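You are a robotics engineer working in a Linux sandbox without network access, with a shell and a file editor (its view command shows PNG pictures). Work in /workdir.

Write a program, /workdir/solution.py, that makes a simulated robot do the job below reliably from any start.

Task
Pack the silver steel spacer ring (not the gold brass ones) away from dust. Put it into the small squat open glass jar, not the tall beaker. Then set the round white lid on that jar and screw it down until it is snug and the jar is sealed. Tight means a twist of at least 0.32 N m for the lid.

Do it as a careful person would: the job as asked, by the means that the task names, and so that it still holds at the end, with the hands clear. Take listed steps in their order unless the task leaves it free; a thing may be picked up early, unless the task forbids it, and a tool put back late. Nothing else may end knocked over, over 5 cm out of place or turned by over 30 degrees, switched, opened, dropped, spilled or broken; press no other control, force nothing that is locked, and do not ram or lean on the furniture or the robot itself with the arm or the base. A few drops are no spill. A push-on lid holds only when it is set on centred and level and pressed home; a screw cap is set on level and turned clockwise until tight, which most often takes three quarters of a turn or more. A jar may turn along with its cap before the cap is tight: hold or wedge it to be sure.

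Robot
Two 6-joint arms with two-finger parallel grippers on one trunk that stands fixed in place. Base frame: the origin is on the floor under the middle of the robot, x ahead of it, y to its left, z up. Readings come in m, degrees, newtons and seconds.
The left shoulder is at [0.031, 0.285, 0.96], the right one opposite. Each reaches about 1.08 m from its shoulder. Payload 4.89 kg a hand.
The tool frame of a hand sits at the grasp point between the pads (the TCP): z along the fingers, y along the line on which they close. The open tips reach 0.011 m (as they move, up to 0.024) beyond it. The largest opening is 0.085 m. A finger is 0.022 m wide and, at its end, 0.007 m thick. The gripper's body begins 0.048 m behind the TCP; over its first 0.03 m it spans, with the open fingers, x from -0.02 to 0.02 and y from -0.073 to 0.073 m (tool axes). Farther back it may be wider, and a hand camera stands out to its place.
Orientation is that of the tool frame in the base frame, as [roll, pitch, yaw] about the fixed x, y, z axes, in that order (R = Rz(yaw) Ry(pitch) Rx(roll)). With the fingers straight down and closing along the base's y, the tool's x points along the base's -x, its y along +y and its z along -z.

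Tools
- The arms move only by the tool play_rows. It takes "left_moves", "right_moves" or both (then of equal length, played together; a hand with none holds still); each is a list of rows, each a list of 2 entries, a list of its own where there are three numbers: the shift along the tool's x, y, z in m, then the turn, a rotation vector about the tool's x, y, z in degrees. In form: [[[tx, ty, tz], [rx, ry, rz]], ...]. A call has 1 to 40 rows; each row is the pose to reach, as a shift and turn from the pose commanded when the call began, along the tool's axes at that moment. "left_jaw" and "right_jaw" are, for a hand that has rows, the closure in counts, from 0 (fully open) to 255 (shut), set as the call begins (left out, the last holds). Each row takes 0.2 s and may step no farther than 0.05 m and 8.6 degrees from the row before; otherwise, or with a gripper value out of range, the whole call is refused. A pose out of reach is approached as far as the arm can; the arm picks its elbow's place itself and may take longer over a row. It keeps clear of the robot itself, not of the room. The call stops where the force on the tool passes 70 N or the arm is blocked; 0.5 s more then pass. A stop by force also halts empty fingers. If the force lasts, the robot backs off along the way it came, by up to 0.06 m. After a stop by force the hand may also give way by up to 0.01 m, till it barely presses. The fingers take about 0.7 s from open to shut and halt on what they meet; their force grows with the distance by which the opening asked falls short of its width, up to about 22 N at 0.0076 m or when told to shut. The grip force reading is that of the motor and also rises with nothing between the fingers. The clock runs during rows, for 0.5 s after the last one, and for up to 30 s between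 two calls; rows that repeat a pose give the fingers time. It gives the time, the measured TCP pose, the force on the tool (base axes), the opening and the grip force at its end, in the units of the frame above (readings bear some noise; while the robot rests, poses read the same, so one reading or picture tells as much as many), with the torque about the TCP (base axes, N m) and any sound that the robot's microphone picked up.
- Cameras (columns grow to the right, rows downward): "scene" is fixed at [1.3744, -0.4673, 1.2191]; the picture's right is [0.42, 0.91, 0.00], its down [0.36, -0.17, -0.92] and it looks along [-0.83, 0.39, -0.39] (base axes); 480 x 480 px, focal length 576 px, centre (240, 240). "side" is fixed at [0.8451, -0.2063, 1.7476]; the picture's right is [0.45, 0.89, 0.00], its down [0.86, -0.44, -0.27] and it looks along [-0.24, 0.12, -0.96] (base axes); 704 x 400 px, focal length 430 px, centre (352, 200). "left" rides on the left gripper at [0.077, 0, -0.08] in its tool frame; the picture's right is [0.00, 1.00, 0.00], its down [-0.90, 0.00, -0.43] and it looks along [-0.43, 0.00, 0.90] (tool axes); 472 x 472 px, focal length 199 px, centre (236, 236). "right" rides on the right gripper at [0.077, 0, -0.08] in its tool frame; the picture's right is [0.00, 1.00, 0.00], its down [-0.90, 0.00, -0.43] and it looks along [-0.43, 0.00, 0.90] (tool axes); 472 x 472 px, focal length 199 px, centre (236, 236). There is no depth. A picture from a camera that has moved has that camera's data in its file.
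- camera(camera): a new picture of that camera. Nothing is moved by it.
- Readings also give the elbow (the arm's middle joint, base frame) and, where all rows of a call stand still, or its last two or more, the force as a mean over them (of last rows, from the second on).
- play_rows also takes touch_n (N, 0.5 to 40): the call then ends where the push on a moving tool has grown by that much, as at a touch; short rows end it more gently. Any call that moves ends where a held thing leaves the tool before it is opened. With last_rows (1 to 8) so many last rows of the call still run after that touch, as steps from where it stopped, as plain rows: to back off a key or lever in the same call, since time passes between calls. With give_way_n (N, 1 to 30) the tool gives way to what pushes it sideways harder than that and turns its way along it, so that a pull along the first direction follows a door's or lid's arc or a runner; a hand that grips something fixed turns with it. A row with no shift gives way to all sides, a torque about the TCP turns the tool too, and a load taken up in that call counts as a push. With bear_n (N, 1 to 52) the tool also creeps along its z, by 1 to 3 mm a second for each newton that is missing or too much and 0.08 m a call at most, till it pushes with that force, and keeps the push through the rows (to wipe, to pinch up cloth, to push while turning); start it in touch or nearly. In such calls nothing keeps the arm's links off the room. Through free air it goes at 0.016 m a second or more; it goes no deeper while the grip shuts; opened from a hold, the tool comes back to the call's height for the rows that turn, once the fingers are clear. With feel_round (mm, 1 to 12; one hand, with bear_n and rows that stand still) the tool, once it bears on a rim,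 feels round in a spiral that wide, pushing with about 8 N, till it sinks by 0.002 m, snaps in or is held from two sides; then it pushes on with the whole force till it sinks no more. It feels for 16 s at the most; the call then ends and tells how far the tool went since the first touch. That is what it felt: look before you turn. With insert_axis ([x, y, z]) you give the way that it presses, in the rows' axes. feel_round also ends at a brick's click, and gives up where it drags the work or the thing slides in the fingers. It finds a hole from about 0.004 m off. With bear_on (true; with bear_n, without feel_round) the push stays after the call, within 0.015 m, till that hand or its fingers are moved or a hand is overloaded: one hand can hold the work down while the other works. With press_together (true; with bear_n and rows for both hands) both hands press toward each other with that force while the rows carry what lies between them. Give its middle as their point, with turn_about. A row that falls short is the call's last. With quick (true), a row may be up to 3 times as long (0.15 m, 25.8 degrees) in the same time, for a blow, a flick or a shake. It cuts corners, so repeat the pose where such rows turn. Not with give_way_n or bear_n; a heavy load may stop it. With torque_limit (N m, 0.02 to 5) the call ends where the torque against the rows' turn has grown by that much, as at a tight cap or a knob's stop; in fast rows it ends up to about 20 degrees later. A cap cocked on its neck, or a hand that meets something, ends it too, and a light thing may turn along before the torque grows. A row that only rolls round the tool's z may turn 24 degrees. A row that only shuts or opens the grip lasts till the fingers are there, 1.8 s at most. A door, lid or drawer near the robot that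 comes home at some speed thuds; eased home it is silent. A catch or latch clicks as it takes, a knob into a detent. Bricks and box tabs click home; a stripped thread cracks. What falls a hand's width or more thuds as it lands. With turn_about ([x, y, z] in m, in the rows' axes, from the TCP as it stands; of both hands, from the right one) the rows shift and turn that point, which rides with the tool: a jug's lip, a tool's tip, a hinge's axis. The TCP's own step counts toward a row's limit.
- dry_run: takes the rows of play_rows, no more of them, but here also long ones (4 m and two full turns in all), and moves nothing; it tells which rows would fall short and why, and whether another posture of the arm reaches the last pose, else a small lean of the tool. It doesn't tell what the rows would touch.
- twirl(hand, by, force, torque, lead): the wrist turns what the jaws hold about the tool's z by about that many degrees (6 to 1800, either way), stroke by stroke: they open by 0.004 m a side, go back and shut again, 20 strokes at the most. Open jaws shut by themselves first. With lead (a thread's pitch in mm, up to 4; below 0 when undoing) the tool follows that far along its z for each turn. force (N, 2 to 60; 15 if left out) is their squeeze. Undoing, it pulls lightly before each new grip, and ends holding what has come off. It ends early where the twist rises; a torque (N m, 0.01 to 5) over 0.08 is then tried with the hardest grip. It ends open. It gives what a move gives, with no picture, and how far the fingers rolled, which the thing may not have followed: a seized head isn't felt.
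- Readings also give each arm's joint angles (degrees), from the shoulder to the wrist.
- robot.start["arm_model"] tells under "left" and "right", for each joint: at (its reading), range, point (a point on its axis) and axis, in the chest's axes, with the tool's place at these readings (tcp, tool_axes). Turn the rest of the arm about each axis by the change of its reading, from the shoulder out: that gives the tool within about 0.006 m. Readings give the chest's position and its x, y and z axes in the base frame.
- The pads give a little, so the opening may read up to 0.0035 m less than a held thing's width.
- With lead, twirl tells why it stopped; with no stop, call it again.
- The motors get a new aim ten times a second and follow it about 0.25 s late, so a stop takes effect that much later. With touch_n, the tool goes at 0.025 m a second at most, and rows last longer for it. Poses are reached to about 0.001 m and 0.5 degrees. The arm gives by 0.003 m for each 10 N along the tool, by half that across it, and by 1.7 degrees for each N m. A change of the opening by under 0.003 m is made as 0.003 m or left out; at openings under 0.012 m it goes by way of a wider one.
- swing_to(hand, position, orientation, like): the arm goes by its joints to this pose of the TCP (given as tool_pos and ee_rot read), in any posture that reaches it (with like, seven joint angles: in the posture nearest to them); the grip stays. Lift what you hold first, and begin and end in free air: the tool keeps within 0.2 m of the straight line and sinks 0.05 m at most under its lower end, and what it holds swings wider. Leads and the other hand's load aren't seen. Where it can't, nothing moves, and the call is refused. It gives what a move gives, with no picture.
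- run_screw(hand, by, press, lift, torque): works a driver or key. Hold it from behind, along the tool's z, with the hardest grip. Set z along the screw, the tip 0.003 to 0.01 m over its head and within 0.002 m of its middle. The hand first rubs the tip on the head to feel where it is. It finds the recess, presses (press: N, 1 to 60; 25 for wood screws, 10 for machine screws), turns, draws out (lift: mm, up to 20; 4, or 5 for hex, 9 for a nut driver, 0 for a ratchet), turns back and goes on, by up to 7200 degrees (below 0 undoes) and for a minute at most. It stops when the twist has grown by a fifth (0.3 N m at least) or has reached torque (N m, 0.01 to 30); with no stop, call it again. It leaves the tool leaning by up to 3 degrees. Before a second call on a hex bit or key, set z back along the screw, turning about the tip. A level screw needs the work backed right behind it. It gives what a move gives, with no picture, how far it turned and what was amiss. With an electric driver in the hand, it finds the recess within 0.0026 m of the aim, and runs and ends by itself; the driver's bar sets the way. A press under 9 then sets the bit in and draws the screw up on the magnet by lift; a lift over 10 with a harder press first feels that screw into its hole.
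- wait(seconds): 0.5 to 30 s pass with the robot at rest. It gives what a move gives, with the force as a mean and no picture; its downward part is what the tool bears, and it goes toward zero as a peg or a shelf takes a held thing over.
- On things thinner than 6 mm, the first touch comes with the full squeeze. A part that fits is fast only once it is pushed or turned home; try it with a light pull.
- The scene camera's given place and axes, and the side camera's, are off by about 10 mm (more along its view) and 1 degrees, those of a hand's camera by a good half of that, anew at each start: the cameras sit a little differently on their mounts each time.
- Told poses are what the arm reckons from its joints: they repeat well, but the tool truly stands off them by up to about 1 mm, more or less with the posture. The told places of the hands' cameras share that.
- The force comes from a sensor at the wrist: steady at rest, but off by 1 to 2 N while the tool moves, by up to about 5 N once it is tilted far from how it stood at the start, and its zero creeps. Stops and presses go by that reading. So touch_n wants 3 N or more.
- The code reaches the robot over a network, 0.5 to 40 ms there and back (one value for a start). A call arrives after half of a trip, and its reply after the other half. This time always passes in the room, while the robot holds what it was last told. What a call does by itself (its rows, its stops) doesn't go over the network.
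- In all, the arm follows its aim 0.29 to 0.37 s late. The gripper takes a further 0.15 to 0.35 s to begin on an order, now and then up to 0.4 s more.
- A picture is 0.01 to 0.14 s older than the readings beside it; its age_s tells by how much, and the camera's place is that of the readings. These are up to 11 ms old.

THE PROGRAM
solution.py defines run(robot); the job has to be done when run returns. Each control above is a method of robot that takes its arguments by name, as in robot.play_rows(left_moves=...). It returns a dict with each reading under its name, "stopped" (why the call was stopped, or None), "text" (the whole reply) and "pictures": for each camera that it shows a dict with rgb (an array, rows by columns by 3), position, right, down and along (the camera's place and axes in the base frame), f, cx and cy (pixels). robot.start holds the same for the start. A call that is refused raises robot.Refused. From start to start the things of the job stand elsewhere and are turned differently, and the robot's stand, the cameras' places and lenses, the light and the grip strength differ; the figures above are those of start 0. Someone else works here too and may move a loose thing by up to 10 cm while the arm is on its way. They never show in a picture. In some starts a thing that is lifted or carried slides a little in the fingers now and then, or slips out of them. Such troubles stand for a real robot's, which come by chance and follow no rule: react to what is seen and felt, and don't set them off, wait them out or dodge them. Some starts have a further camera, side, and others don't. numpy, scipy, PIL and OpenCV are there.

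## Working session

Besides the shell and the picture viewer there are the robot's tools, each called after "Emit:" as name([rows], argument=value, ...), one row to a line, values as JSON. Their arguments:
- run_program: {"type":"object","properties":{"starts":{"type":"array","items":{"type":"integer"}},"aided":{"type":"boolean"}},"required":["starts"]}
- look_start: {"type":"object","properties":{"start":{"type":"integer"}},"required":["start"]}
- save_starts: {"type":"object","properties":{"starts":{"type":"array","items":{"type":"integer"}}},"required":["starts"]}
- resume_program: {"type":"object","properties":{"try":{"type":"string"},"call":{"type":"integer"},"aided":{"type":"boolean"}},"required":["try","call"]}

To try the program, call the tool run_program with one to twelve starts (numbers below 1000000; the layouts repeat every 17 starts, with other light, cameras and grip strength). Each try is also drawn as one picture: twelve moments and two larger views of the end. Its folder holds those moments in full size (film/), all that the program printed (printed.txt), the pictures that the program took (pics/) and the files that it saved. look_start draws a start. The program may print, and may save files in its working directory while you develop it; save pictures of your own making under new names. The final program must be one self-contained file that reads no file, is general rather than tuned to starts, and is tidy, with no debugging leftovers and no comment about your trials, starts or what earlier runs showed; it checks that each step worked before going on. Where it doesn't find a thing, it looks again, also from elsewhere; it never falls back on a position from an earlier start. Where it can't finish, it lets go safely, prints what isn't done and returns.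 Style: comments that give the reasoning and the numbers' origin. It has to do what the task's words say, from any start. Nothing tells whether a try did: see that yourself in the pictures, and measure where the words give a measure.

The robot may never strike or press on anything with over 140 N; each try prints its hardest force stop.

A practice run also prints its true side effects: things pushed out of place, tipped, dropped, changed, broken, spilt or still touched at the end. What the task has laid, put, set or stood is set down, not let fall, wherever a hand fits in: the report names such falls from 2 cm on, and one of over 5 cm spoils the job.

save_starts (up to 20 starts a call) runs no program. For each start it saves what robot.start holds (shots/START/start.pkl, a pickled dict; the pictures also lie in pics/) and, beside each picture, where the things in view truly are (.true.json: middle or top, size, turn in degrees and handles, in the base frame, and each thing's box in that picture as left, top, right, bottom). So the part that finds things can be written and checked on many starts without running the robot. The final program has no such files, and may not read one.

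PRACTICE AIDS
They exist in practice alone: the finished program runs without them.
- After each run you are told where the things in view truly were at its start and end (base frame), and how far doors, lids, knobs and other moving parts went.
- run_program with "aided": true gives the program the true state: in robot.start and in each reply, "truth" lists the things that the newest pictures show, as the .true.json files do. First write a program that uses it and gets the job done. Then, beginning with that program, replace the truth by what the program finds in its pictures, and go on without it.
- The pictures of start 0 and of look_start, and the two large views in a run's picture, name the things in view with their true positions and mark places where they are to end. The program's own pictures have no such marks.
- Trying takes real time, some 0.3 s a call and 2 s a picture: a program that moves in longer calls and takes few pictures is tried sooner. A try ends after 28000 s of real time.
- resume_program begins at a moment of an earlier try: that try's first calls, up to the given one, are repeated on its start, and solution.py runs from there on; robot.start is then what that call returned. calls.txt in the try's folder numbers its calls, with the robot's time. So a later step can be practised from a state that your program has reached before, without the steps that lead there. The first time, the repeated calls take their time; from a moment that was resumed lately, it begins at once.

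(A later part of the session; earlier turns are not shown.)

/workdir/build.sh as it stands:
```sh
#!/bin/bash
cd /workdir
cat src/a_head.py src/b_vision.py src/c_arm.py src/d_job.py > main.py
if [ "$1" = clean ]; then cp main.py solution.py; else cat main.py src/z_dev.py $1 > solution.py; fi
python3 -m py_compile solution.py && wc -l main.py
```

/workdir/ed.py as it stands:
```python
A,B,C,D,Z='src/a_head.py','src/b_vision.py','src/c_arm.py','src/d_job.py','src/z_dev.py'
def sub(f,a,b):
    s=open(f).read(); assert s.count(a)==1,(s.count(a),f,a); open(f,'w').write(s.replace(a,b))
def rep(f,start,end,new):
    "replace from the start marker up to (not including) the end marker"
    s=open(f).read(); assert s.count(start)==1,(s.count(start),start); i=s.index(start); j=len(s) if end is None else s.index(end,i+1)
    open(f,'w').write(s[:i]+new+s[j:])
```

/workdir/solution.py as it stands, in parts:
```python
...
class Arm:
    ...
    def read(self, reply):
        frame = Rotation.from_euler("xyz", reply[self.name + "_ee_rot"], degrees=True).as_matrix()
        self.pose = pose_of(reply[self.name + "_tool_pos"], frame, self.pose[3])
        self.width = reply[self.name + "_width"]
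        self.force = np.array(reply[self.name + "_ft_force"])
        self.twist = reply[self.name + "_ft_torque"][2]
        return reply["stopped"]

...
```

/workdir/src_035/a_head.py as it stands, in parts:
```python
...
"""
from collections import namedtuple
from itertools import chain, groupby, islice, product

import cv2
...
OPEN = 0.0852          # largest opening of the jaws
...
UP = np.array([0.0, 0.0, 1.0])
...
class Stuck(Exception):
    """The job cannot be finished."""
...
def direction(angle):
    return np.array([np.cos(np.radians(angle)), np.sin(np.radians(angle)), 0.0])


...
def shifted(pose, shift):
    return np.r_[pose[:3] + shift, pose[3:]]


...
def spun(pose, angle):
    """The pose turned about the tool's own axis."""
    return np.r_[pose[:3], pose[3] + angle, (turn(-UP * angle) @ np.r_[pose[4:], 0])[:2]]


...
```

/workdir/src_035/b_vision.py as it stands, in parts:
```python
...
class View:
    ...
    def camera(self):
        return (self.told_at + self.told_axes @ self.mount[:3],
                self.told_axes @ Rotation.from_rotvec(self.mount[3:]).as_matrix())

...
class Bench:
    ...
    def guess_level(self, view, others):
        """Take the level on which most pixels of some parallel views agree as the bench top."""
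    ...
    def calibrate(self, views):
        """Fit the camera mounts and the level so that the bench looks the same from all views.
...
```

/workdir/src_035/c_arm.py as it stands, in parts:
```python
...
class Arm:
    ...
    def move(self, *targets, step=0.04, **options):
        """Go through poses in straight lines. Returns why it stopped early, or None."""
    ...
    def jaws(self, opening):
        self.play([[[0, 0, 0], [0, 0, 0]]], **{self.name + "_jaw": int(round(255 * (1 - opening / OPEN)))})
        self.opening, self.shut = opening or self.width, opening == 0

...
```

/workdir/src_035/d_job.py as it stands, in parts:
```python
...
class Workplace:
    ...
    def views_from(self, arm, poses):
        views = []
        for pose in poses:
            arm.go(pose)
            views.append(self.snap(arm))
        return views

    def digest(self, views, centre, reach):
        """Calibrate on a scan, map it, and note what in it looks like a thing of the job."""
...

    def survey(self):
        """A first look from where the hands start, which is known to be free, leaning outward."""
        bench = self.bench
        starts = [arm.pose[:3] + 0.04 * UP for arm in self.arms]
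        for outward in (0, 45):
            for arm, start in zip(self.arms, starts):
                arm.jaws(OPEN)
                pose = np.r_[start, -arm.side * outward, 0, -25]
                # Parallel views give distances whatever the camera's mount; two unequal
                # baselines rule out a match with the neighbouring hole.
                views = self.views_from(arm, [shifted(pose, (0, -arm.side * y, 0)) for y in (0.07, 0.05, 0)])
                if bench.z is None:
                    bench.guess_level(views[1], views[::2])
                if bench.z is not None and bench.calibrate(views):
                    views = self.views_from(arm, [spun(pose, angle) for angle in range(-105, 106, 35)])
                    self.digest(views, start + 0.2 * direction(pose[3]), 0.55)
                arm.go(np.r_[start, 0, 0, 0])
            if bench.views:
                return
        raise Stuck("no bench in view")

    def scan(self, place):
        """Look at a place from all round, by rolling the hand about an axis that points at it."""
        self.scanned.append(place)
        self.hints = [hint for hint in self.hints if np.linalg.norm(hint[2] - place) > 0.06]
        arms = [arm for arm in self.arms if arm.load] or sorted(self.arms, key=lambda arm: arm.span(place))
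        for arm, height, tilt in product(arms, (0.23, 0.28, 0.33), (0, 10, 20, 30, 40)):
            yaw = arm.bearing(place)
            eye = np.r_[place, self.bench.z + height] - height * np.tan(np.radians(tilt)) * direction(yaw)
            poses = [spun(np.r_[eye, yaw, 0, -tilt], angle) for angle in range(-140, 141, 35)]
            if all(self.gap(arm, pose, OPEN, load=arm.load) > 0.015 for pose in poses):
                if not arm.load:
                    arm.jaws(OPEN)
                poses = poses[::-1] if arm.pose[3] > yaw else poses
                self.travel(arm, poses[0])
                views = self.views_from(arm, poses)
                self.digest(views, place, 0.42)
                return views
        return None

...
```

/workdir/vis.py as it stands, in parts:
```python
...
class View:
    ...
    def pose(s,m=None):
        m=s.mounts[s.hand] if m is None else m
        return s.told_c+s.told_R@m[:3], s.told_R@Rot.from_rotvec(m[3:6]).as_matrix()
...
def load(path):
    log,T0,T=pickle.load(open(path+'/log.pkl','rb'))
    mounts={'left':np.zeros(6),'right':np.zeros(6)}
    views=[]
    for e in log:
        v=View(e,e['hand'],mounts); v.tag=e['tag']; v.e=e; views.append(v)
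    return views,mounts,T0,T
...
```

```bash
cd /workdir; python3 - <<'E'
from ed import *
rep(D,"    def survey(self):","    def scan(self, place):",'''    def look_out(self, arm, pose):
        """Find the bench's level from a pose, and map what a roll of the hand there shows."""
        bench = self.bench
        arm.jaws(OPEN)
        # Parallel views give distances whatever the camera's mount; two unequal baselines rule
        # out a match with the neighbouring hole.
        views = self.views_from(arm, [shifted(pose, (0, -arm.side * y, 0)) for y in (0.07, 0.05, 0)])
        if bench.z is None:
            bench.guess_level(views[1], views[::2])
        if bench.z is not None and bench.calibrate(views):
            views = self.views_from(arm, [spun(pose, angle) for angle in range(-105, 106, 35)])
            self.digest(views, pose[:3] + 0.2 * direction(pose[3]), 0.55)

    def survey(self):
        """A first look from where the hands start, which is known to be free: ahead, else outward."""
        starts = [arm.pose[:3] + 0.04 * UP for arm in self.arms]
        for outward in (0, 45):
            for arm, start in zip(self.arms, starts):
                with suppress(Hitch):              # one hand's view is enough to begin with
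                    self.look_out(arm, np.r_[start, -arm.side * outward, 0, -25])
                arm.move(np.r_[start, 0, 0, 0])
            if self.bench.views:
                return
        raise Stuck("no bench in view")

''')
sub(A,"from collections import namedtuple\n","from collections import namedtuple\nfrom contextlib import suppress\n")
E
./build.sh
```

```text
1576 main.py
```

Emit:
run_program(starts=[104,106,109,111,112,114,115,116,117,118,124,127], aided=true)

```text
start 104: the program ran to its end; ended at 575 s after 276 calls; force stops 0; side effects: none; picture: runs/036_start104/film.png
truly, at the start (base frame, m): steel spacer middle [0.752, -0.091, 0.765], turned 114.0 degrees; crystal jar middle [0.801, 0.032, 0.786], turned 120.0 degrees
truly, at the end (base frame, m): steel spacer middle [0.803, 0.032, 0.769], turned -14.0 degrees; crystal jar middle [0.802, 0.032, 0.786], turned 105.0 degrees
truly, parts that move: upper mirror knob turns from 0 (shut) to 120 (open) degrees: 0 at the start, 0 to 0 on the way, 0 at the end; lower mirror knob turns from 0 (shut) to 120 (open) degrees: 0 at the start, 0 to 0 on the way, 0 at the end; waveplate lever turns from 0 (shut) to 46 (open) degrees: -0 at the start, -0 to -0 on the way, -0 at the end
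Once more: the left arm stopped short (stopped in row 14 (left hand): the held thing left the tool; the commanded pose is now the measured one)
The spacer is in the jar; the lid was turned 278 degrees, to 0.50 N m.

start 106: the program ran to its end; ended at 474 s after 213 calls; force stops 0; side effects: none; picture: runs/036_start106/film.png
truly, at the start (base frame, m): steel spacer middle [0.78, -0.084, 0.765], turned -83.0 degrees; crystal jar middle [0.81, 0.025, 0.786], turned 100.0 degrees
truly, at the end (base frame, m): steel spacer middle [0.811, 0.025, 0.769], turned 145.0 degrees; crystal jar middle [0.81, 0.025, 0.786], turned 100.0 degrees
truly, parts that move: upper mirror knob turns from 0 (shut) to 120 (open) degrees: 0 at the start, 0 to 0 on the way, 0 at the end; lower mirror knob turns from 0 (shut) to 120 (open) degrees: 0 at the start, 0 to 0 on the way, 0 at the end; waveplate lever turns from 0 (shut) to 46 (open) degrees: -0 at the start, -0 to -0 on the way, -0 at the end
The spacer is in the jar; the lid was turned 263 degrees, to 0.51 N m.

start 109: the program ran to its end; ended at 467 s after 208 calls; force stops 0; side effects: none; picture: runs/036_start109/film.png
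truly, at the start (base frame, m): steel spacer middle [0.795, -0.254, 0.765], turned -78.0 degrees; crystal jar middle [0.815, 0.098, 0.786], turned 19.0 degrees; lid middle [0.95, -0.07, 0.766], turned -90.0 degrees
truly, at the end (base frame, m): steel spacer middle [0.815, 0.098, 0.769], turned -102.0 degrees; crystal jar middle [0.815, 0.098, 0.786], turned 18.0 degrees
truly, parts that move: upper mirror knob turns from 0 (shut) to 120 (open) degrees: 0 at the start, 0 to 0 on the way, 0 at the end; lower mirror knob turns from 0 (shut) to 120 (open) degrees: 0 at the start, 0 to 0 on the way, 0 at the end; waveplate lever turns from 0 (shut) to 46 (open) degrees: -0 at the start, -0 to -0 on the way, -0 at the end
The spacer is in the jar; the lid was turned 261 degrees, to 0.49 N m.

start 111: the program ran to its end; ended at 471 s after 209 calls; force stops 0; side effects: none; picture: runs/036_start111/film.png
truly, at the start (base frame, m): steel spacer middle [0.907, -0.165, 0.765], turned 14.0 degrees; crystal jar middle [0.791, 0.223, 0.786], turned -9.0 degrees
truly, at the end (base frame, m): steel spacer middle [0.79, 0.223, 0.769], turned 28.0 degrees; crystal jar middle [0.79, 0.223, 0.786], turned -7.0 degrees
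truly, parts that move: upper mirror knob turns from 0 (shut) to 120 (open) degrees: 0 at the start, 0 to 0 on the way, 0 at the end; lower mirror knob turns from 0 (shut) to 120 (open) degrees: 0 at the start, 0 to 0 on the way, 0 at the end; waveplate lever turns from 0 (shut) to 46 (open) degrees: -0 at the start, -0 to -0 on the way, -0 at the end
The spacer is in the jar; the lid was turned 261 degrees, to 0.48 N m.

start 112: the program ran to its end; ended at 617 s after 296 calls; force stops 0; side effects: none; picture: runs/036_start112/film.png
truly, at the start (base frame, m): steel spacer middle [0.929, -0.075, 0.765], turned -118.0 degrees; crystal jar middle [0.798, 0.199, 0.786], turned -177.0 degrees; lid middle [1.035, 0.485, 0.943], turned -90.0 degrees
truly, at the end (base frame, m): steel spacer middle [0.802, 0.2, 0.769], turned 159.0 degrees; crystal jar middle [0.8, 0.201, 0.786], turned 175.0 degrees
truly, parts that move: upper mirror knob turns from 0 (shut) to 120 (open) degrees: 0 at the start, 0 to 0 on the way, 0 at the end; lower mirror knob turns from 0 (shut) to 120 (open) degrees: 0 at the start, 0 to 0 on the way, 0 at the end; waveplate lever turns from 0 (shut) to 46 (open) degrees: -0 at the start, -0 to -0 on the way, -0 at the end
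Once more: the jaws missed the steel spacer
The spacer is in the jar; the lid was turned 271 degrees, to 0.50 N m.

start 114: the program ran to its end; ended at 447 s after 212 calls; force stops 0; side effects: none; picture: runs/036_start114/film.png
truly, at the start (base frame, m): steel spacer middle [0.892, -0.197, 0.765], turned -159.0 degrees; crystal jar middle [0.76, 0.183, 0.786], turned 0.0 degrees
truly, at the end (base frame, m): steel spacer middle [0.759, 0.181, 0.769], turned 174.0 degrees; crystal jar middle [0.759, 0.183, 0.786], turned -2.0 degrees
truly, parts that move: upper mirror knob turns from 0 (shut) to 120 (open) degrees: 0 at the start, 0 to 0 on the way, 0 at the end; lower mirror knob turns from 0 (shut) to 120 (open) degrees: 0 at the start, 0 to 0 on the way, 0 at the end; waveplate lever turns from 0 (shut) to 46 (open) degrees: -0 at the start, -0 to -0 on the way, -0 at the end; filter wheel turns from 0 (shut) to 270 (open) degrees: 0 at the start, 0 to 0 on the way, 0 at the end; beam shutter slides from 0 (shut) to 25 (open) mm: 0 at the start, 0 to 0 on the way, 0 at the end
The spacer is in the jar; the lid was turned 265 degrees, to 0.52 N m.

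start 115: the program ran to its end; ended at 568 s after 246 calls; force stops 0; side effects: none; picture: runs/036_start115/film.png
truly, at the start (base frame, m): steel spacer middle [0.829, -0.194, 0.765], turned -169.0 degrees; crystal jar middle [0.946, 0.084, 0.786], turned 105.0 degrees
truly, at the end (base frame, m): steel spacer middle [0.94, 0.084, 0.769], turned 148.0 degrees; crystal jar middle [0.947, 0.084, 0.786], turned 104.0 degrees
truly, parts that move: upper mirror knob turns from 0 (shut) to 120 (open) degrees: 0 at the start, 0 to 0 on the way, 0 at the end; lower mirror knob turns from 0 (shut) to 120 (open) degrees: 0 at the start, 0 to 0 on the way, 0 at the end; waveplate lever turns from 0 (shut) to 46 (open) degrees: -0 at the start, -0 to -0 on the way, -0 at the end
The spacer is in the jar; the lid was turned 262 degrees, to 0.50 N m.

start 116: the program ran to its end; ended at 674 s after 312 calls; force stops 0; side effects: none; picture: runs/036_start116/film.png
truly, at the start (base frame, m): steel spacer middle [0.771, -0.244, 0.765], turned 102.0 degrees; crystal jar middle [0.745, 0.009, 0.786], turned 131.0 degrees
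truly, at the end (base frame, m): steel spacer middle [0.745, 0.009, 0.769], turned -3.0 degrees; crystal jar middle [0.745, 0.009, 0.786], turned 131.0 degrees
truly, parts that move: upper mirror knob turns from 0 (shut) to 120 (open) degrees: 0 at the start, 0 to 0 on the way, 0 at the end; lower mirror knob turns from 0 (shut) to 120 (open) degrees: 0 at the start, 0 to 0 on the way, 0 at the end; waveplate lever turns from 0 (shut) to 46 (open) degrees: -0 at the start, -0 to -0 on the way, -0 at the end
Once more: the right arm stopped short (stopped in row 8 (right hand): the held thing left the tool; the commanded pose is now the measured one)
Once more: the lid has been moved
The spacer is in the jar; the lid was turned 263 degrees, to 0.53 N m.

start 117: the program ran to its end; ended at 440 s after 212 calls; force stops 0; side effects: none; picture: runs/036_start117/film.png
truly, at the start (base frame, m): steel spacer middle [0.855, -0.22, 0.765], turned -133.0 degrees; crystal jar middle [0.762, -0.023, 0.786], turned -119.0 degrees; cured mirror middle [0.983, -0.3, 0.768], turned -98.0 degrees; upper mirror knob middle [1.017, -0.132, 0.862], turned to 0.0 degrees (shut 0.0, open 120.0); waveplate lever middle [1.064, -0.329, 0.854], turned to -0.0 degrees (shut 0.0, open 46.0); hex key middle [0.985, -0.44, 0.762], turned -90.0 degrees
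truly, at the end (base frame, m): steel spacer middle [0.762, -0.023, 0.769], turned 160.0 degrees; crystal jar middle [0.761, -0.023, 0.786], turned -119.0 degrees
truly, parts that move: upper mirror knob turns from 0 (shut) to 120 (open) degrees: 0 at the start, 0 to 0 on the way, 0 at the end; waveplate lever turns from 0 (shut) to 46 (open) degrees: -0 at the start, -0 to -0 on the way, -0 at the end; lower mirror knob turns from 0 (shut) to 120 (open) degrees: 0 at the start, 0 to 0 on the way, 0 at the end; filter wheel turns from 0 (shut) to 270 (open) degrees: 0 at the start, 0 to 0 on the way, 0 at the end; beam shutter slides from 0 (shut) to 25 (open) mm: 0 at the start, 0 to 0 on the way, 0 at the end
The spacer is in the jar; the lid was turned 263 degrees, to 0.53 N m.

start 118: the program ran to its end; ended at 565 s after 273 calls; force stops 0; side effects: none; picture: runs/036_start118/film.png
truly, at the start (base frame, m): steel spacer middle [0.826, 0.079, 0.765], turned -123.0 degrees; crystal jar middle [0.898, 0.129, 0.786], turned 49.0 degrees; thumbscrew middle [1.008, 0.233, 0.775], turned -90.0 degrees; lab beaker middle [1.035, 0.39, 0.807], turned -90.0 degrees; thumbscrew middle [1.008, 0.187, 0.775], turned -90.0 degrees; deionised water bottle middle [1.035, 0.485, 0.854], turned -90.0 degrees; lid middle [0.9, 0.03, 0.766], turned -90.0 degrees
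truly, at the end (base frame, m): steel spacer middle [0.895, 0.127, 0.769], turned 107.0 degrees; crystal jar middle [0.897, 0.128, 0.786], turned 48.0 degrees
truly, parts that move: upper mirror knob turns from 0 (shut) to 120 (open) degrees: 0 at the start, 0 to 0 on the way, 0 at the end; lower mirror knob turns from 0 (shut) to 120 (open) degrees: 0 at the start, 0 to 0 on the way, 0 at the end
Once more: the left arm stopped short (stopped in row 5 (left hand): the held thing left the tool; the commanded pose is now the measured one)
The spacer is in the jar; the lid was turned 262 degrees, to 0.49 N m.

start 124: the program ran to its end; ended at 741 s after 372 calls; force stops 0; side effects: none; picture: runs/036_start124/film.png
truly, at the start (base frame, m): steel spacer middle [0.588, -0.1, 0.765], turned -19.0 degrees; crystal jar middle [0.246, 0.15, 0.786], turned 131.0 degrees; upper mirror knob middle [0.517, -0.032, 0.862], turned to 0.0 degrees (shut 0.0, open 120.0); lower mirror knob middle [0.541, -0.008, 0.828], turned to 0.0 degrees (shut 0.0, open 120.0); lid middle [0.535, 0.585, 0.943], turned -90.0 degrees; waveplate lever middle [0.564, -0.229, 0.854], turned to -0.0 degrees (shut 0.0, open 46.0); medium optical post middle [0.6, 0.07, 0.79], turned -90.0 degrees; sensor dust cap middle [0.771, -0.051, 0.845], turned -90.0 degrees; lab beaker middle [0.535, 0.49, 0.807], turned -90.0 degrees; short optical post middle [0.51, 0.14, 0.791], turned -90.0 degrees; thumbscrew middle [0.508, 0.333, 0.775], turned -90.0 degrees; wiping sponge middle [0.61, 0.335, 0.776]; thumbscrew middle [0.532, 0.31, 0.775], turned -90.0 degrees; deionised water bottle middle [0.535, 0.585, 0.854], turned -90.0 degrees; thumbscrew middle [0.508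, 0.287, 0.775], turned -90.0 degrees; screw tray middle [0.52, 0.3, 0.771], turned -90.0 degrees
truly, at the end (base frame, m): steel spacer middle [0.249, 0.151, 0.769], turned 152.0 degrees; crystal jar middle [0.247, 0.151, 0.786], turned 129.0 degrees; lid middle [0.535, 0.585, 0.943], turned -90.0 degrees; beam shutter middle [0.56, -0.492, 0.865], slid to 0.0 (shut 0.0, open 0.025); filter wheel middle [0.584, -0.418, 0.845], turned to 0.0 degrees (shut 0.0, open 270.0); lab beaker middle [0.535, 0.49, 0.807], turned -90.0 degrees; deionised water bottle middle [0.535, 0.585, 0.854], turned -90.0 degrees; waveplate lever middle [0.564, -0.229, 0.854], turned to -0.0 degrees (shut 0.0, open 46.0); thumbscrew middle [0.508, 0.333, 0.775], turned -90.0 degrees; hex key middle [0.485, -0.34, 0.762], turned -90.0 degrees; thumbscrew middle [0.532, 0.31, 0.775], turned -90.0 degrees; thumbscrew middle [0.508, 0.287, 0.775], turned -90.0 degrees; screw tray middle [0.52, 0.3, 0.771], turned -90.0 degrees; beam block on its post middle [0.72, -0.41, 0.825], turned 0.0 degrees; wiping sponge middle [0.61, 0.335, 0.776]; acrylic cleaner dish middle [0.621, 0.463, 0.772], turned -90.0 degrees
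truly, parts that move: upper mirror knob turns from 0 (shut) to 120 (open) degrees: 0 at the start, 0 to 0 on the way, 0 at the end; lower mirror knob turns from 0 (shut) to 120 (open) degrees: 0 at the start, 0 to 0 on the way, 0 at the end; waveplate lever turns from 0 (shut) to 46 (open) degrees: -0 at the start, -0 to -0 on the way, -0 at the end; pump line valve knob turns from 0 (shut) to 90 (open) degrees: 0 at the start, 0 to 0 on the way, 0 at the end; pump button slides from 0 (shut) to 4 (open) mm: -0 at the start, -0 to -0 on the way, -0 at the end; beam shutter slides from 0 (shut) to 25 (open) mm: 0 at the start, 0 to 0 on the way, 0 at the end; filter wheel turns from 0 (shut) to 270 (open) degrees: 0 at the start, 0 to 0 on the way, 0 at the end; meter power button slides from 0 (shut) to 4 (open) mm: -0 at the start, -0 to -0 on the way, -0 at the end
Once more: the jaws missed the steel spacer
Once more: the left arm stopped short (stopped in row 1 (left hand): the held thing left the tool; the commanded pose is now the measured one)
The spacer is in the jar; the lid was turned 263 degrees, to 0.49 N m.

start 127: the program ran to its end; ended at 559 s after 271 calls; force stops 0; side effects: none; picture: runs/036_start127/film.png
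truly, at the start (base frame, m): steel spacer middle [0.961, 0.631, 0.765], turned -15.0 degrees; crystal jar middle [0.594, 0.59, 0.786], turned 158.0 degrees; lid middle [0.721, 0.693, 0.766], turned -45.0 degrees
truly, at the end (base frame, m): steel spacer middle [0.594, 0.59, 0.769], turned 37.0 degrees; crystal jar middle [0.594, 0.591, 0.786], turned 76.0 degrees; lid middle [0.594, 0.591, 0.81], turned -21.0 degrees
truly, parts that move: upper mirror knob turns from 0 (shut) to 120 (open) degrees: 0 at the start, 0 to 0 on the way, 0 at the end; lower mirror knob turns from 0 (shut) to 120 (open) degrees: 0 at the start, 0 to 0 on the way, 0 at the end; waveplate lever turns from 0 (shut) to 46 (open) degrees: -0 at the start, -0 to -0 on the way, -0 at the end; filter wheel turns from 0 (shut) to 270 (open) degrees: 0 at the start, 0 to 0 on the way, 0 at the end; beam shutter slides from 0 (shut) to 25 (open) mm: 0 at the start, 0 to 0 on the way, 0 at the end
The spacer is in the jar; the lid was turned 262 degrees, to 0.49 N m.
```

```bash
cd /workdir; cp -r src src_036; grep -h END runs/036_*/dev.txt | awk '{print}' | sed 's/real.*//' | grep -c '0.81 \]'; ./build.sh clean; grep -n -i -E 'truth|pickle|open\(|debug|trial|earlier run|start [0-9]|layout|TODO|import ' solution.py; python3 - <<'E'
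import ast,re
s=open('/workdir/solution.py').read(); t=ast.parse(s)
names=[n.name for n in ast.walk(t) if isinstance(n,(ast.FunctionDef,ast.ClassDef))]+[x.id for n in t.body if isinstance(n,ast.Assign) for x in n.targets if isinstance(x,ast.Name)]+[a.asname or a.name for n in t.body if isinstance(n,(ast.Import,ast.ImportFrom)) for a in n.names]
print('unused:',[n for n in names if len(re.findall(r'\b'+n+r'\b',s))<2])
E
md5sum solution.py
```

```text
12
1576 main.py
11:from collections import namedtuple
12:from contextlib import suppress
13:from itertools import chain, groupby, islice, product
15:import cv2
16:import numpy as np
17:from scipy.spatial import cKDTree
18:from scipy.spatial.distance import cdist
19:from scipy.spatial.transform import Rotation
unused: []
5a5519b0ca7241882449dc5d56c44ee9  solution.py
```

Emit:
run_program(starts=[128,129,130,131,132,133,134,135,136,137,138,139])

```text
start 128: the program ran to its end; ended at 597 s after 284 calls; force stops 0; side effects: none; picture: runs/037_start128/film.png
truly, at the start (base frame, m): steel spacer middle [0.907, -0.165, 0.765], turned 14.0 degrees; crystal jar middle [0.791, 0.223, 0.786], turned -9.0 degrees
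truly, at the end (base frame, m): steel spacer middle [0.79, 0.224, 0.769], turned 19.0 degrees; crystal jar middle [0.79, 0.224, 0.786], turned -8.0 degrees
truly, parts that move: upper mirror knob turns from 0 (shut) to 120 (open) degrees: 0 at the start, 0 to 0 on the way, 0 at the end; lower mirror knob turns from 0 (shut) to 120 (open) degrees: 0 at the start, 0 to 0 on the way, 0 at the end; waveplate lever turns from 0 (shut) to 46 (open) degrees: -0 at the start, -0 to -0 on the way, -0 at the end
Once more: the left arm stopped short (stopped in row 9 (left hand): the held thing left the tool; the commanded pose is now the measured one)
The spacer is in the jar; the lid was turned 263 degrees, to 0.51 N m.

start 129: the program ran to its end; ended at 566 s after 262 calls; force stops 0; side effects: none; picture: runs/037_start129/film.png
truly, at the start (base frame, m): steel spacer middle [0.929, -0.075, 0.765], turned -118.0 degrees; crystal jar middle [0.798, 0.199, 0.786], turned -177.0 degrees; lid middle [1.035, 0.485, 0.943], turned -90.0 degrees
truly, at the end (base frame, m): steel spacer middle [0.8, 0.206, 0.769], turned -163.0 degrees; crystal jar middle [0.802, 0.198, 0.786], turned 174.0 degrees
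truly, parts that move: upper mirror knob turns from 0 (shut) to 120 (open) degrees: 0 at the start, 0 to 0 on the way, 0 at the end; lower mirror knob turns from 0 (shut) to 120 (open) degrees: 0 at the start, 0 to 0 on the way, 0 at the end; waveplate lever turns from 0 (shut) to 46 (open) degrees: -0 at the start, -0 to -0 on the way, -0 at the end
Once more: the right arm stopped short (stopped in row 5 (right hand): the held thing left the tool; the commanded pose is now the measured one)
The spacer is in the jar; the lid was turned 275 degrees, to 0.49 N m.

start 130: the program ran to its end; ended at 588 s after 270 calls; force stops 0; side effects: none; picture: runs/037_start130/film.png
truly, at the start (base frame, m): steel spacer middle [0.908, -0.154, 0.765], turned 51.0 degrees; crystal jar middle [0.983, 0.333, 0.786], turned -131.0 degrees
truly, at the end (base frame, m): steel spacer middle [0.983, 0.335, 0.769], turned -4.0 degrees; crystal jar middle [0.983, 0.334, 0.786], turned -129.0 degrees
truly, parts that move: upper mirror knob turns from 0 (shut) to 120 (open) degrees: 0 at the start, 0 to 0 on the way, 0 at the end; lower mirror knob turns from 0 (shut) to 120 (open) degrees: 0 at the start, 0 to 0 on the way, 0 at the end; waveplate lever turns from 0 (shut) to 46 (open) degrees: -0 at the start, -0 to -0 on the way, -0 at the end; vent valve knob turns from 0 (shut) to 90 (open) degrees: 0 at the start, 0 to 0 on the way, 0 at the end
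The spacer is in the jar; the lid was turned 262 degrees, to 0.55 N m.

start 131: the program ran to its end; ended at 486 s after 221 calls; force stops 0; side effects: none; picture: runs/037_start131/film.png
truly, at the start (base frame, m): steel spacer middle [0.892, -0.197, 0.765], turned -159.0 degrees; crystal jar middle [0.76, 0.183, 0.786], turned 0.0 degrees; deionised water bottle middle [1.035, 0.485, 0.854], turned -90.0 degrees; lab beaker middle [1.035, 0.39, 0.807], turned -90.0 degrees
truly, at the end (base frame, m): steel spacer middle [0.762, 0.184, 0.769], turned 173.0 degrees; crystal jar middle [0.762, 0.184, 0.786], turned -3.0 degrees
truly, parts that move: upper mirror knob turns from 0 (shut) to 120 (open) degrees: 0 at the start, 0 to 0 on the way, 0 at the end; lower mirror knob turns from 0 (shut) to 120 (open) degrees: 0 at the start, 0 to 0 on the way, 0 at the end; waveplate lever turns from 0 (shut) to 46 (open) degrees: -0 at the start, -0 to -0 on the way, -0 at the end; filter wheel turns from 0 (shut) to 270 (open) degrees: 0 at the start, 0 to 0 on the way, 0 at the end
The spacer is in the jar; the lid was turned 266 degrees, to 0.51 N m.

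start 132: the program ran to its end; ended at 796 s after 365 calls; force stops 0; side effects: none; picture: runs/037_start132/film.png
truly, at the start (base frame, m): steel spacer middle [0.829, -0.194, 0.765], turned -169.0 degrees; crystal jar middle [0.946, 0.084, 0.786], turned 105.0 degrees
truly, at the end (base frame, m): steel spacer middle [0.945, 0.084, 0.769], turned -156.0 degrees; crystal jar middle [0.946, 0.083, 0.786], turned 167.0 degrees
truly, parts that move: upper mirror knob turns from 0 (shut) to 120 (open) degrees: 0 at the start, 0 to 0 on the way, 0 at the end; lower mirror knob turns from 0 (shut) to 120 (open) degrees: 0 at the start, 0 to 0 on the way, 0 at the end; waveplate lever turns from 0 (shut) to 46 (open) degrees: -0 at the start, -0 to -0 on the way, -0 at the end
Once more: the left arm stopped short (stopped in row 5 (left hand): the held thing left the tool; the commanded pose is now the measured one)
Once more: the left arm stopped short (stopped in row 5 (left hand): the held thing left the tool; the commanded pose is now the measured one)
The spacer is in the jar; the lid was turned 263 degrees, to 0.48 N m.
Once more: the left arm stopped short (stopped in row 5 (left hand): the held thing left the tool; the commanded pose is now the measured one)

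start 133: the program ran to its end; ended at 1000 s after 507 calls; force stops 0; side effects: none; picture: runs/037_start133/film.png
truly, at the start (base frame, m): steel spacer middle [0.771, -0.244, 0.765], turned 102.0 degrees; crystal jar middle [0.745, 0.009, 0.786], turned 131.0 degrees
truly, at the end (base frame, m): steel spacer middle [0.752, 0.009, 0.769], turned -29.0 degrees; crystal jar middle [0.752, 0.009, 0.786], turned 130.0 degrees
truly, parts that move: upper mirror knob turns from 0 (shut) to 120 (open) degrees: 0 at the start, 0 to 0 on the way, 0 at the end; lower mirror knob turns from 0 (shut) to 120 (open) degrees: 0 at the start, 0 to 0 on the way, 0 at the end; waveplate lever turns from 0 (shut) to 46 (open) degrees: -0 at the start, -0 to -0 on the way, -0 at the end
Once more: the right arm stopped short (stopped in row 5 (right hand): the held thing left the tool; the commanded pose is now the measured one)
Once more: the right arm stopped short (stopped in row 10 (right hand): the held thing left the tool; the commanded pose is now the measured one)
Once more: the lid has been moved
Once more: the lid took only 0.04 N m
The spacer is in the jar; the lid was turned 235 degrees, to 0.51 N m.

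start 134: the program ran to its end; ended at 565 s after 263 calls; force stops 0; side effects: none; picture: runs/037_start134/film.png
truly, at the start (base frame, m): steel spacer middle [0.855, -0.22, 0.765], turned -133.0 degrees; crystal jar middle [0.762, -0.023, 0.786], turned -119.0 degrees
truly, at the end (base frame, m): steel spacer middle [0.762, -0.023, 0.769], turned 174.0 degrees; crystal jar middle [0.762, -0.024, 0.786], turned -118.0 degrees
truly, parts that move: upper mirror knob turns from 0 (shut) to 120 (open) degrees: 0 at the start, 0 to 0 on the way, 0 at the end; lower mirror knob turns from 0 (shut) to 120 (open) degrees: 0 at the start, 0 to 0 on the way, 0 at the end; waveplate lever turns from 0 (shut) to 46 (open) degrees: -0 at the start, -0 to -0 on the way, -0 at the end; filter wheel turns from 0 (shut) to 270 (open) degrees: 0 at the start, 0 to 0 on the way, 0 at the end; beam shutter slides from 0 (shut) to 25 (open) mm: 0 at the start, 0 to 0 on the way, 0 at the end
Once more: the left arm stopped short (stopped in row 4 (left hand): the held thing left the tool; the commanded pose is now the measured one)
The spacer is in the jar; the lid was turned 262 degrees, to 0.53 N m.

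start 135: the program ran to its end; ended at 468 s after 221 calls; force stops 0; side effects: none; picture: runs/037_start135/film.png
truly, at the start (base frame, m): steel spacer middle [0.826, 0.079, 0.765], turned -123.0 degrees; crystal jar middle [0.898, 0.129, 0.786], turned 49.0 degrees
truly, at the end (base frame, m): steel spacer middle [0.898, 0.128, 0.769], turned 118.0 degrees; crystal jar middle [0.898, 0.129, 0.786], turned 49.0 degrees
truly, parts that move: upper mirror knob turns from 0 (shut) to 120 (open) degrees: 0 at the start, 0 to 0 on the way, 0 at the end; lower mirror knob turns from 0 (shut) to 120 (open) degrees: 0 at the start, 0 to 0 on the way, 0 at the end; pump line valve knob turns from 0 (shut) to 90 (open) degrees: 0 at the start, 0 to 0 on the way, 0 at the end; vent valve knob turns from 0 (shut) to 90 (open) degrees: 0 at the start, 0 to 0 on the way, 0 at the end; waveplate lever turns from 0 (shut) to 46 (open) degrees: -0 at the start, -0 to -0 on the way, -0 at the end
The spacer is in the jar; the lid was turned 263 degrees, to 0.49 N m.

start 136: the program ran to its end; ended at 483 s after 221 calls; force stops 0; side effects: none; picture: runs/037_start136/film.png
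truly, at the start (base frame, m): steel spacer middle [0.814, -0.4, 0.765], turned 159.0 degrees; crystal jar middle [0.73, 0.132, 0.786], turned -114.0 degrees; lid middle [0.9, -0.07, 0.766], turned -90.0 degrees; upper mirror knob middle [1.017, -0.232, 0.862], turned to 0.0 degrees (shut 0.0, open 120.0)
truly, at the end (base frame, m): steel spacer middle [0.729, 0.134, 0.769], turned 101.0 degrees; crystal jar middle [0.73, 0.132, 0.786], turned -116.0 degrees
truly, parts that move: upper mirror knob turns from 0 (shut) to 120 (open) degrees: 0 at the start, 0 to 0 on the way, 0 at the end; waveplate lever turns from 0 (shut) to 46 (open) degrees: -0 at the start, -0 to -0 on the way, -0 at the end; lower mirror knob turns from 0 (shut) to 120 (open) degrees: 0 at the start, 0 to 0 on the way, 0 at the end; filter wheel turns from 0 (shut) to 270 (open) degrees: 0 at the start, 0 to 0 on the way, 0 at the end; beam shutter slides from 0 (shut) to 25 (open) mm: 0 at the start, 0 to 0 on the way, 0 at the end
The spacer is in the jar; the lid was turned 265 degrees, to 0.50 N m.

start 137: the program ran to its end; ended at 474 s after 218 calls; force stops 0; side effects: none; picture: runs/037_start137/film.png
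truly, at the start (base frame, m): steel spacer middle [0.81, 0.083, 0.765], turned 175.0 degrees; crystal jar middle [0.895, 0.172, 0.786], turned -150.0 degrees
truly, at the end (base frame, m): steel spacer middle [0.896, 0.172, 0.769], turned 69.0 degrees; crystal jar middle [0.896, 0.174, 0.786], turned -151.0 degrees
truly, parts that move: upper mirror knob turns from 0 (shut) to 120 (open) degrees: 0 at the start, 0 to 0 on the way, 0 at the end; lower mirror knob turns from 0 (shut) to 120 (open) degrees: 0 at the start, 0 to 0 on the way, 0 at the end
The spacer is in the jar; the lid was turned 263 degrees, to 0.48 N m.

start 138: the program ran to its end; ended at 594 s after 289 calls; force stops 0; side effects: none; picture: runs/037_start138/film.png
truly, at the start (base frame, m): steel spacer middle [0.752, -0.091, 0.765], turned 114.0 degrees; crystal jar middle [0.801, 0.032, 0.786], turned 120.0 degrees
truly, at the end (base frame, m): steel spacer middle [0.801, 0.033, 0.769], turned 28.0 degrees; crystal jar middle [0.803, 0.032, 0.786], turned 106.0 degrees
truly, parts that move: upper mirror knob turns from 0 (shut) to 120 (open) degrees: 0 at the start, 0 to 0 on the way, 0 at the end; lower mirror knob turns from 0 (shut) to 120 (open) degrees: 0 at the start, 0 to 0 on the way, 0 at the end; waveplate lever turns from 0 (shut) to 46 (open) degrees: -0 at the start, -0 to -0 on the way, -0 at the end
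Once more: the steel spacer has been moved
The spacer is in the jar; the lid was turned 274 degrees, to 0.50 N m.

start 139: the program ran to its end; ended at 642 s after 314 calls; force stops 0; side effects: none; picture: runs/037_start139/film.png
truly, at the start (base frame, m): steel spacer middle [0.802, -0.276, 0.765], turned 43.0 degrees; crystal jar middle [0.924, -0.121, 0.786], turned 81.0 degrees
truly, at the end (base frame, m): steel spacer middle [0.925, -0.12, 0.769], turned 35.0 degrees; crystal jar middle [0.924, -0.121, 0.786], turned 96.0 degrees
truly, parts that move: upper mirror knob turns from 0 (shut) to 120 (open) degrees: 0 at the start, 0 to 0 on the way, 0 at the end; lower mirror knob turns from 0 (shut) to 120 (open) degrees: 0 at the start, 0 to 0 on the way, 0 at the end; waveplate lever turns from 0 (shut) to 46 (open) degrees: -0 at the start, -0 to -0 on the way, -0 at the end; filter wheel turns from 0 (shut) to 270 (open) degrees: 0 at the start, 0 to 0 on the way, 0 at the end; beam shutter slides from 0 (shut) to 25 (open) mm: 0 at the start, 0 to 0 on the way, 0 at the end
Once more: the jaws missed the steel spacer
The spacer is in the jar; the lid was turned 269 degrees, to 0.50 N m.
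```

View /workdir/runs/037_start133/film.png

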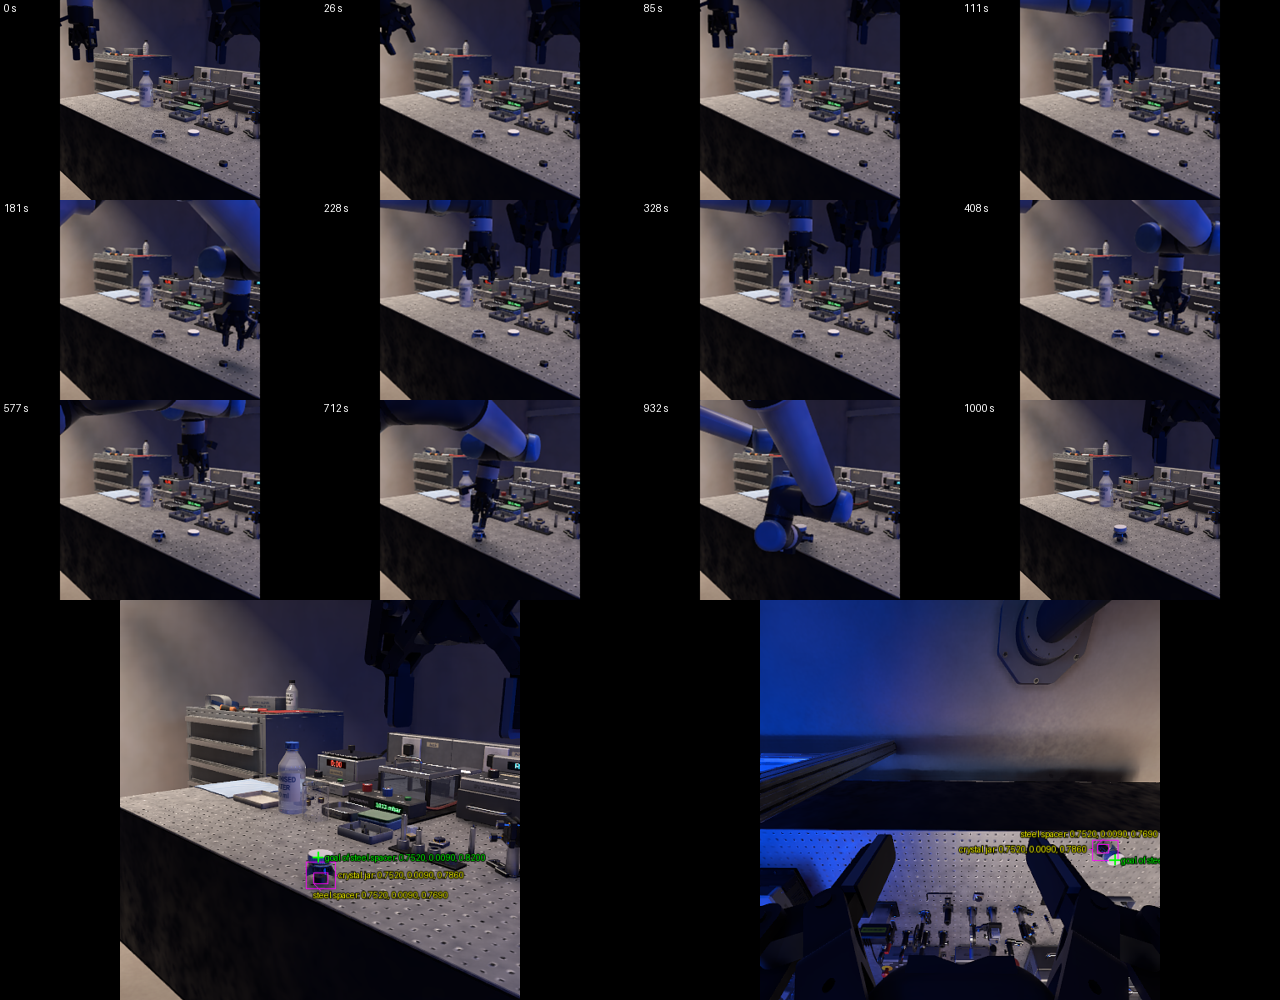

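```bash
cd /workdir; ls runs/037_start133 runs/037_start133/film; ls runs/037_start133/pics | tail -12; wc -l runs/037_start133/calls.txt; sed -n '330,345p' runs/037_start133/calls.txt | cut -c1-200
```

```text
runs/037_start133:
calls.txt
film
film.png
pics
printed.txt
solution.py

runs/037_start133/film:
00_0s.png
01_26s.png
02_85s.png
03_111s.png
04_181s.png
05_228s.png
06_328s.png
07_408s.png
08_577s.png
09_712s.png
10_932s.png
11_1000s.png
352_right.json
352_right.png
362_right.json
362_right.png
468_right.json
468_right.png
475_left.json
475_left.png
521_right.json
521_right.png
528_left.json
528_left.png
507 runs/037_start133/calls.txt
330 673.1 s play_rows
331 674.5 s play_rows
332 676.1 s play_rows
333 677.6 s play_rows
334 679.0 s play_rows
335 680.4 s play_rows
336 682.0 s play_rows
337 683.4 s play_rows
338 685.2 s play_rows
339 686.6 s play_rows
340 687.9 s play_rows
341 689.7 s play_rows
342 691.1 s play_rows
343 692.8 s play_rows
344 694.2 s play_rows
345 696.1 s play_rows
```

```bash
cd /workdir/runs/037_start133; python3 - <<'E'
import cv2,json,numpy as np
ims=[]
for n in('362_right','468_right','475_left','521_right','528_left'):
    im=cv2.imread('pics/%s.png'%n); j=json.load(open('pics/%s.json'%n))
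    if not ims: print({k:v for k,v in j.items()})
    try:
        p=np.array([0.749,0.009,0.80])-j['position']; u=j['cx']+j['f']*p@j['right']/(p@j['along']); v=j['cy']+j['f']*p@j['down']/(p@j['along'])
    except Exception as e: print(e); u=v=236
    ims.append(cv2.resize(cv2.getRectSubPix(im,(130,130),(u,v)),(390,390),interpolation=cv2.INTER_CUBIC))
im=cv2.imread('film/11_1000s.png'); print(im.shape); ims.append(cv2.resize(cv2.getRectSubPix(im,(65,65),(240,322)),(390,390),interpolation=cv2.INTER_CUBIC))
cv2.imwrite('/workdir/v/a.png',np.vstack([np.hstack(ims[:3]),np.hstack(ims[3:])]))
E
awk '$2>690' calls.txt | awk '{printf "%s:%s%s ", $1,$2,($4=="play_rows"?"":"/"$4)}' | cut -c1-2200
```

```text
{'position': [0.76, 0.0054, 0.8984], 'right': [0.205, 0.9788, -0.0015], 'down': [0.9447, -0.1976, 0.262], 'along': [0.2561, -0.0551, -0.9651], 'f': 199.3, 'cx': 236.0, 'cy': 236.0, 'age_s': 0.095}
(400, 640, 3)
342:691.1 343:692.8 344:694.2 345:696.1 346:697.5 347:699.1 348:700.6 349:702.2 350:703.6 351:705.5 352:706.9 353:708.7 354:710.1 355:711.7 356:713.2 357:714.8 358:716.2 359:718.1 360:719.5 361:721.0 362:722.5 363:723.9 364:725.4 365:727.1 366:728.6 367:730.4 368:731.8 369:733.6 370:735.0 371:736.6 372:738.0 373:739.7 374:741.2 375:743.0 376:744.4 377:746.2 378:747.6 379:749.5 380:750.9 381:752.7 382:754.1 383:755.4 384:757.0 385:758.4 386:759.7 387:761.3 388:762.8 389:764.5 390:765.9 391:767.8 392:769.2 393:770.9 394:772.3 395:773.5 396:775.2 397:776.6 398:777.9 399:779.4 400:780.9 401:782.7 402:784.1 403:785.8 404:787.3 405:789.1 406:790.5 407:792.3 408:793.7 409:795.2 410:796.6 411:798.3 412:800.0 413:802.0/wait 414:803.4 415:806.6 416:807.6 417:809.6 418:811.1 419:818.4 420:822.4/swing_to 421:829.0 422:829.0/camera 423:830.5 424:834.7 425:837.2 426:838.0 427:845.2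 428:845.2/camera 429:846.8 430:848.2 431:851.2 432:853.3 433:858.0 434:859.1 435:860.3 436:863.2 437:865.0 438:866.0 439:867.1 440:868.1 441:869.1 442:870.2 443:871.2 444:872.3 445:873.3 446:874.3 447:875.5 448:876.5 449:877.5 450:878.6 451:879.6 452:880.6 453:881.7 454:882.7 455:883.7 456:885.0 457:887.8 458:889.7 459:890.7 460:891.7 461:892.8 462:893.8 463:894.8 464:895.9 465:896.9 466:899.0 467:901.0 468:908.1 469:909.3 470:911.4 471:912.2 472:915.3 473:915.3/camera 474:916.7 475:921.2 476:923.4 477:924.7 478:932.0 479:932.1/camera 480:933.6 481:935.0 482:937.7 483:939.5 484:944.4 485:945.6 486:948.5 487:950.5 488:954.5 489:955.8 490:958.6 491:960.7 492:964.7 493:965.9 494:968.8 495:970.6 496:971.9 497:972.9 498:973.9 499:975.0 500:976.0 501:977.2 502:979.3 503:986.4 504:987.8 505:989.8 506:996.3 507:1000.2/swing_to 
```

View /workdir/v/a.png

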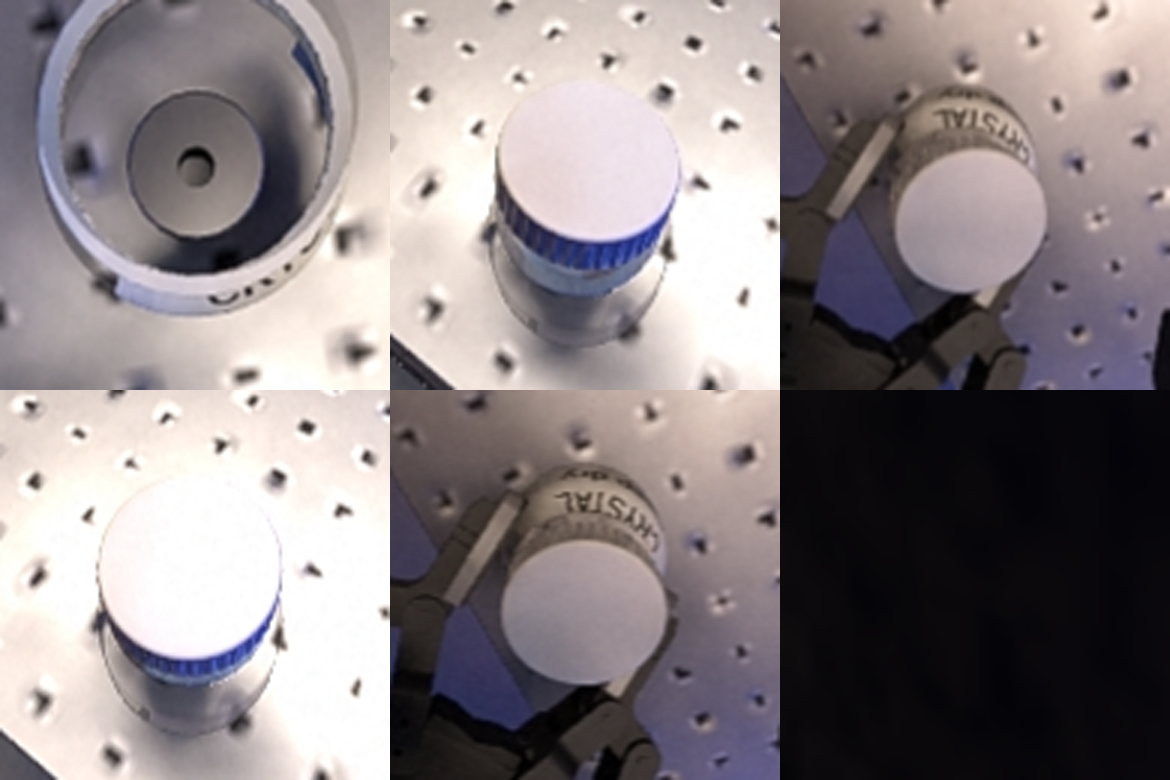

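```bash
cd /workdir; awk '$2>625 && $2<680' runs/037_start133/calls.txt | awk '{printf "%s:%s%s ", $1,$2,($4=="play_rows"?"":"/"$4)}'; cat > solution.py <<'E'
import numpy as np
def run(robot):
    s=robot.start
    for k in('time','right_tool_pos','right_ee_rot','right_ft_force','right_width','left_tool_pos'): print(k,s.get(k))
    for c in('right','left','scene'):
        r=robot.camera(camera=c)
        print(c,[(t['name'],t['centre'],t['yaw'],t['tilt']) for t in r['truth'] if t['name'] in('lid','crystal jar','steel spacer')])
E
```

```text
308:626.4 309:634.0 310:637.5 311:637.5/camera 312:639.4 313:641.3 314:643.1 315:645.1 316:646.6 317:648.6 318:650.3 319:654.0 320:654.0/camera 321:656.2 322:658.8 323:660.2 324:662.3/wait 325:663.5 326:666.5 327:668.0 328:669.8 329:671.2 330:673.1 331:674.5 332:676.1 333:677.6 334:679.0 
```

Emit:
resume_program(try="037_start133", call=413, aided=true)

```text
start 133: the program ran to its end; ended at 802 s after 3 calls; force stops 0; side effects: crystal jar/cap is still touched; picture: runs/038_start133/film.png
truly, at the start (base frame, m): steel spacer middle [0.771, -0.244, 0.765], turned 102.0 degrees; crystal jar middle [0.745, 0.009, 0.786], turned 131.0 degrees
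truly, at the end (base frame, m): steel spacer middle [0.748, 0.011, 0.769], turned -28.0 degrees; crystal jar middle [0.748, 0.01, 0.786], turned 131.0 degrees; lid middle [0.75, 0.01, 0.834], turned -8.0 degrees; long optical post middle [1.01, 0.03, 0.803], turned -90.0 degrees; short optical post middle [1.01, -0.01, 0.791], turned -90.0 degrees; post rack middle [1.01, -0.03, 0.773], turned -90.0 degrees; thumbscrew middle [1.008, 0.137, 0.775], turned -90.0 degrees; thumbscrew middle [1.032, 0.114, 0.775], turned -90.0 degrees; screw tray middle [1.02, 0.15, 0.771], turned -90.0 degrees; thumbscrew middle [1.008, 0.183, 0.775], turned -90.0 degrees; upper mirror knob middle [1.017, -0.182, 0.862], turned to 0.0 degrees (shut 0.0, open 120.0); thumbscrew middle [1.032, 0.16, 0.775], turned -90.0 degrees; lower mirror knob middle [1.041, -0.158, 0.828], turned to 0.0 degrees (shut 0.0, open 120.0); freshly glued glass cube middle [1.09, 0.07, 0.775], turned -105.0 degrees; freshly glued mirror middle [1.1, 0.0, 0.768], turned -80.0 degrees; medium optical post middle [1.1, -0.08, 0.79], turned -90.0 degrees
truly, parts that move: upper mirror knob turns from 0 (shut) to 120 (open) degrees: 0 at the start, 0 to 0 on the way, 0 at the end; lower mirror knob turns from 0 (shut) to 120 (open) degrees: 0 at the start, 0 to 0 on the way, 0 at the end; waveplate lever turns from 0 (shut) to 46 (open) degrees: -0 at the start, -0 to -0 on the way, -0 at the end; filter wheel turns from 0 (shut) to 270 (open) degrees: 0 at the start, 0 to 0 on the way, 0 at the end
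time 802.0
right_tool_pos [0.7511, 0.009, 0.8532]
right_ee_rot [179.8, -10.6, 168.0]
right_ft_force [0.6, 0.6, 1.0]
right_width 0.0437
left_tool_pos [0.4804, 0.4208, 1.0888]
right [('steel spacer', [0.748, 0.011, 0.769], -28.0, 0), ('crystal jar', [0.748, 0.01, 0.786], 131.0, 0), ('lid', [0.75, 0.01, 0.834], -8.0, 0)]
left [('steel spacer', [0.748, 0.011, 0.769], -28.0, 0), ('crystal jar', [0.748, 0.01, 0.786], 131.0, 0), ('lid', [0.75, 0.01, 0.834], -8.0, 0)]
scene [('steel spacer', [0.748, 0.011, 0.769], -28.0, 0), ('crystal jar', [0.748, 0.01, 0.786], 131.0, 0), ('lid', [0.75, 0.01, 0.834], -8.0, 0)]
```

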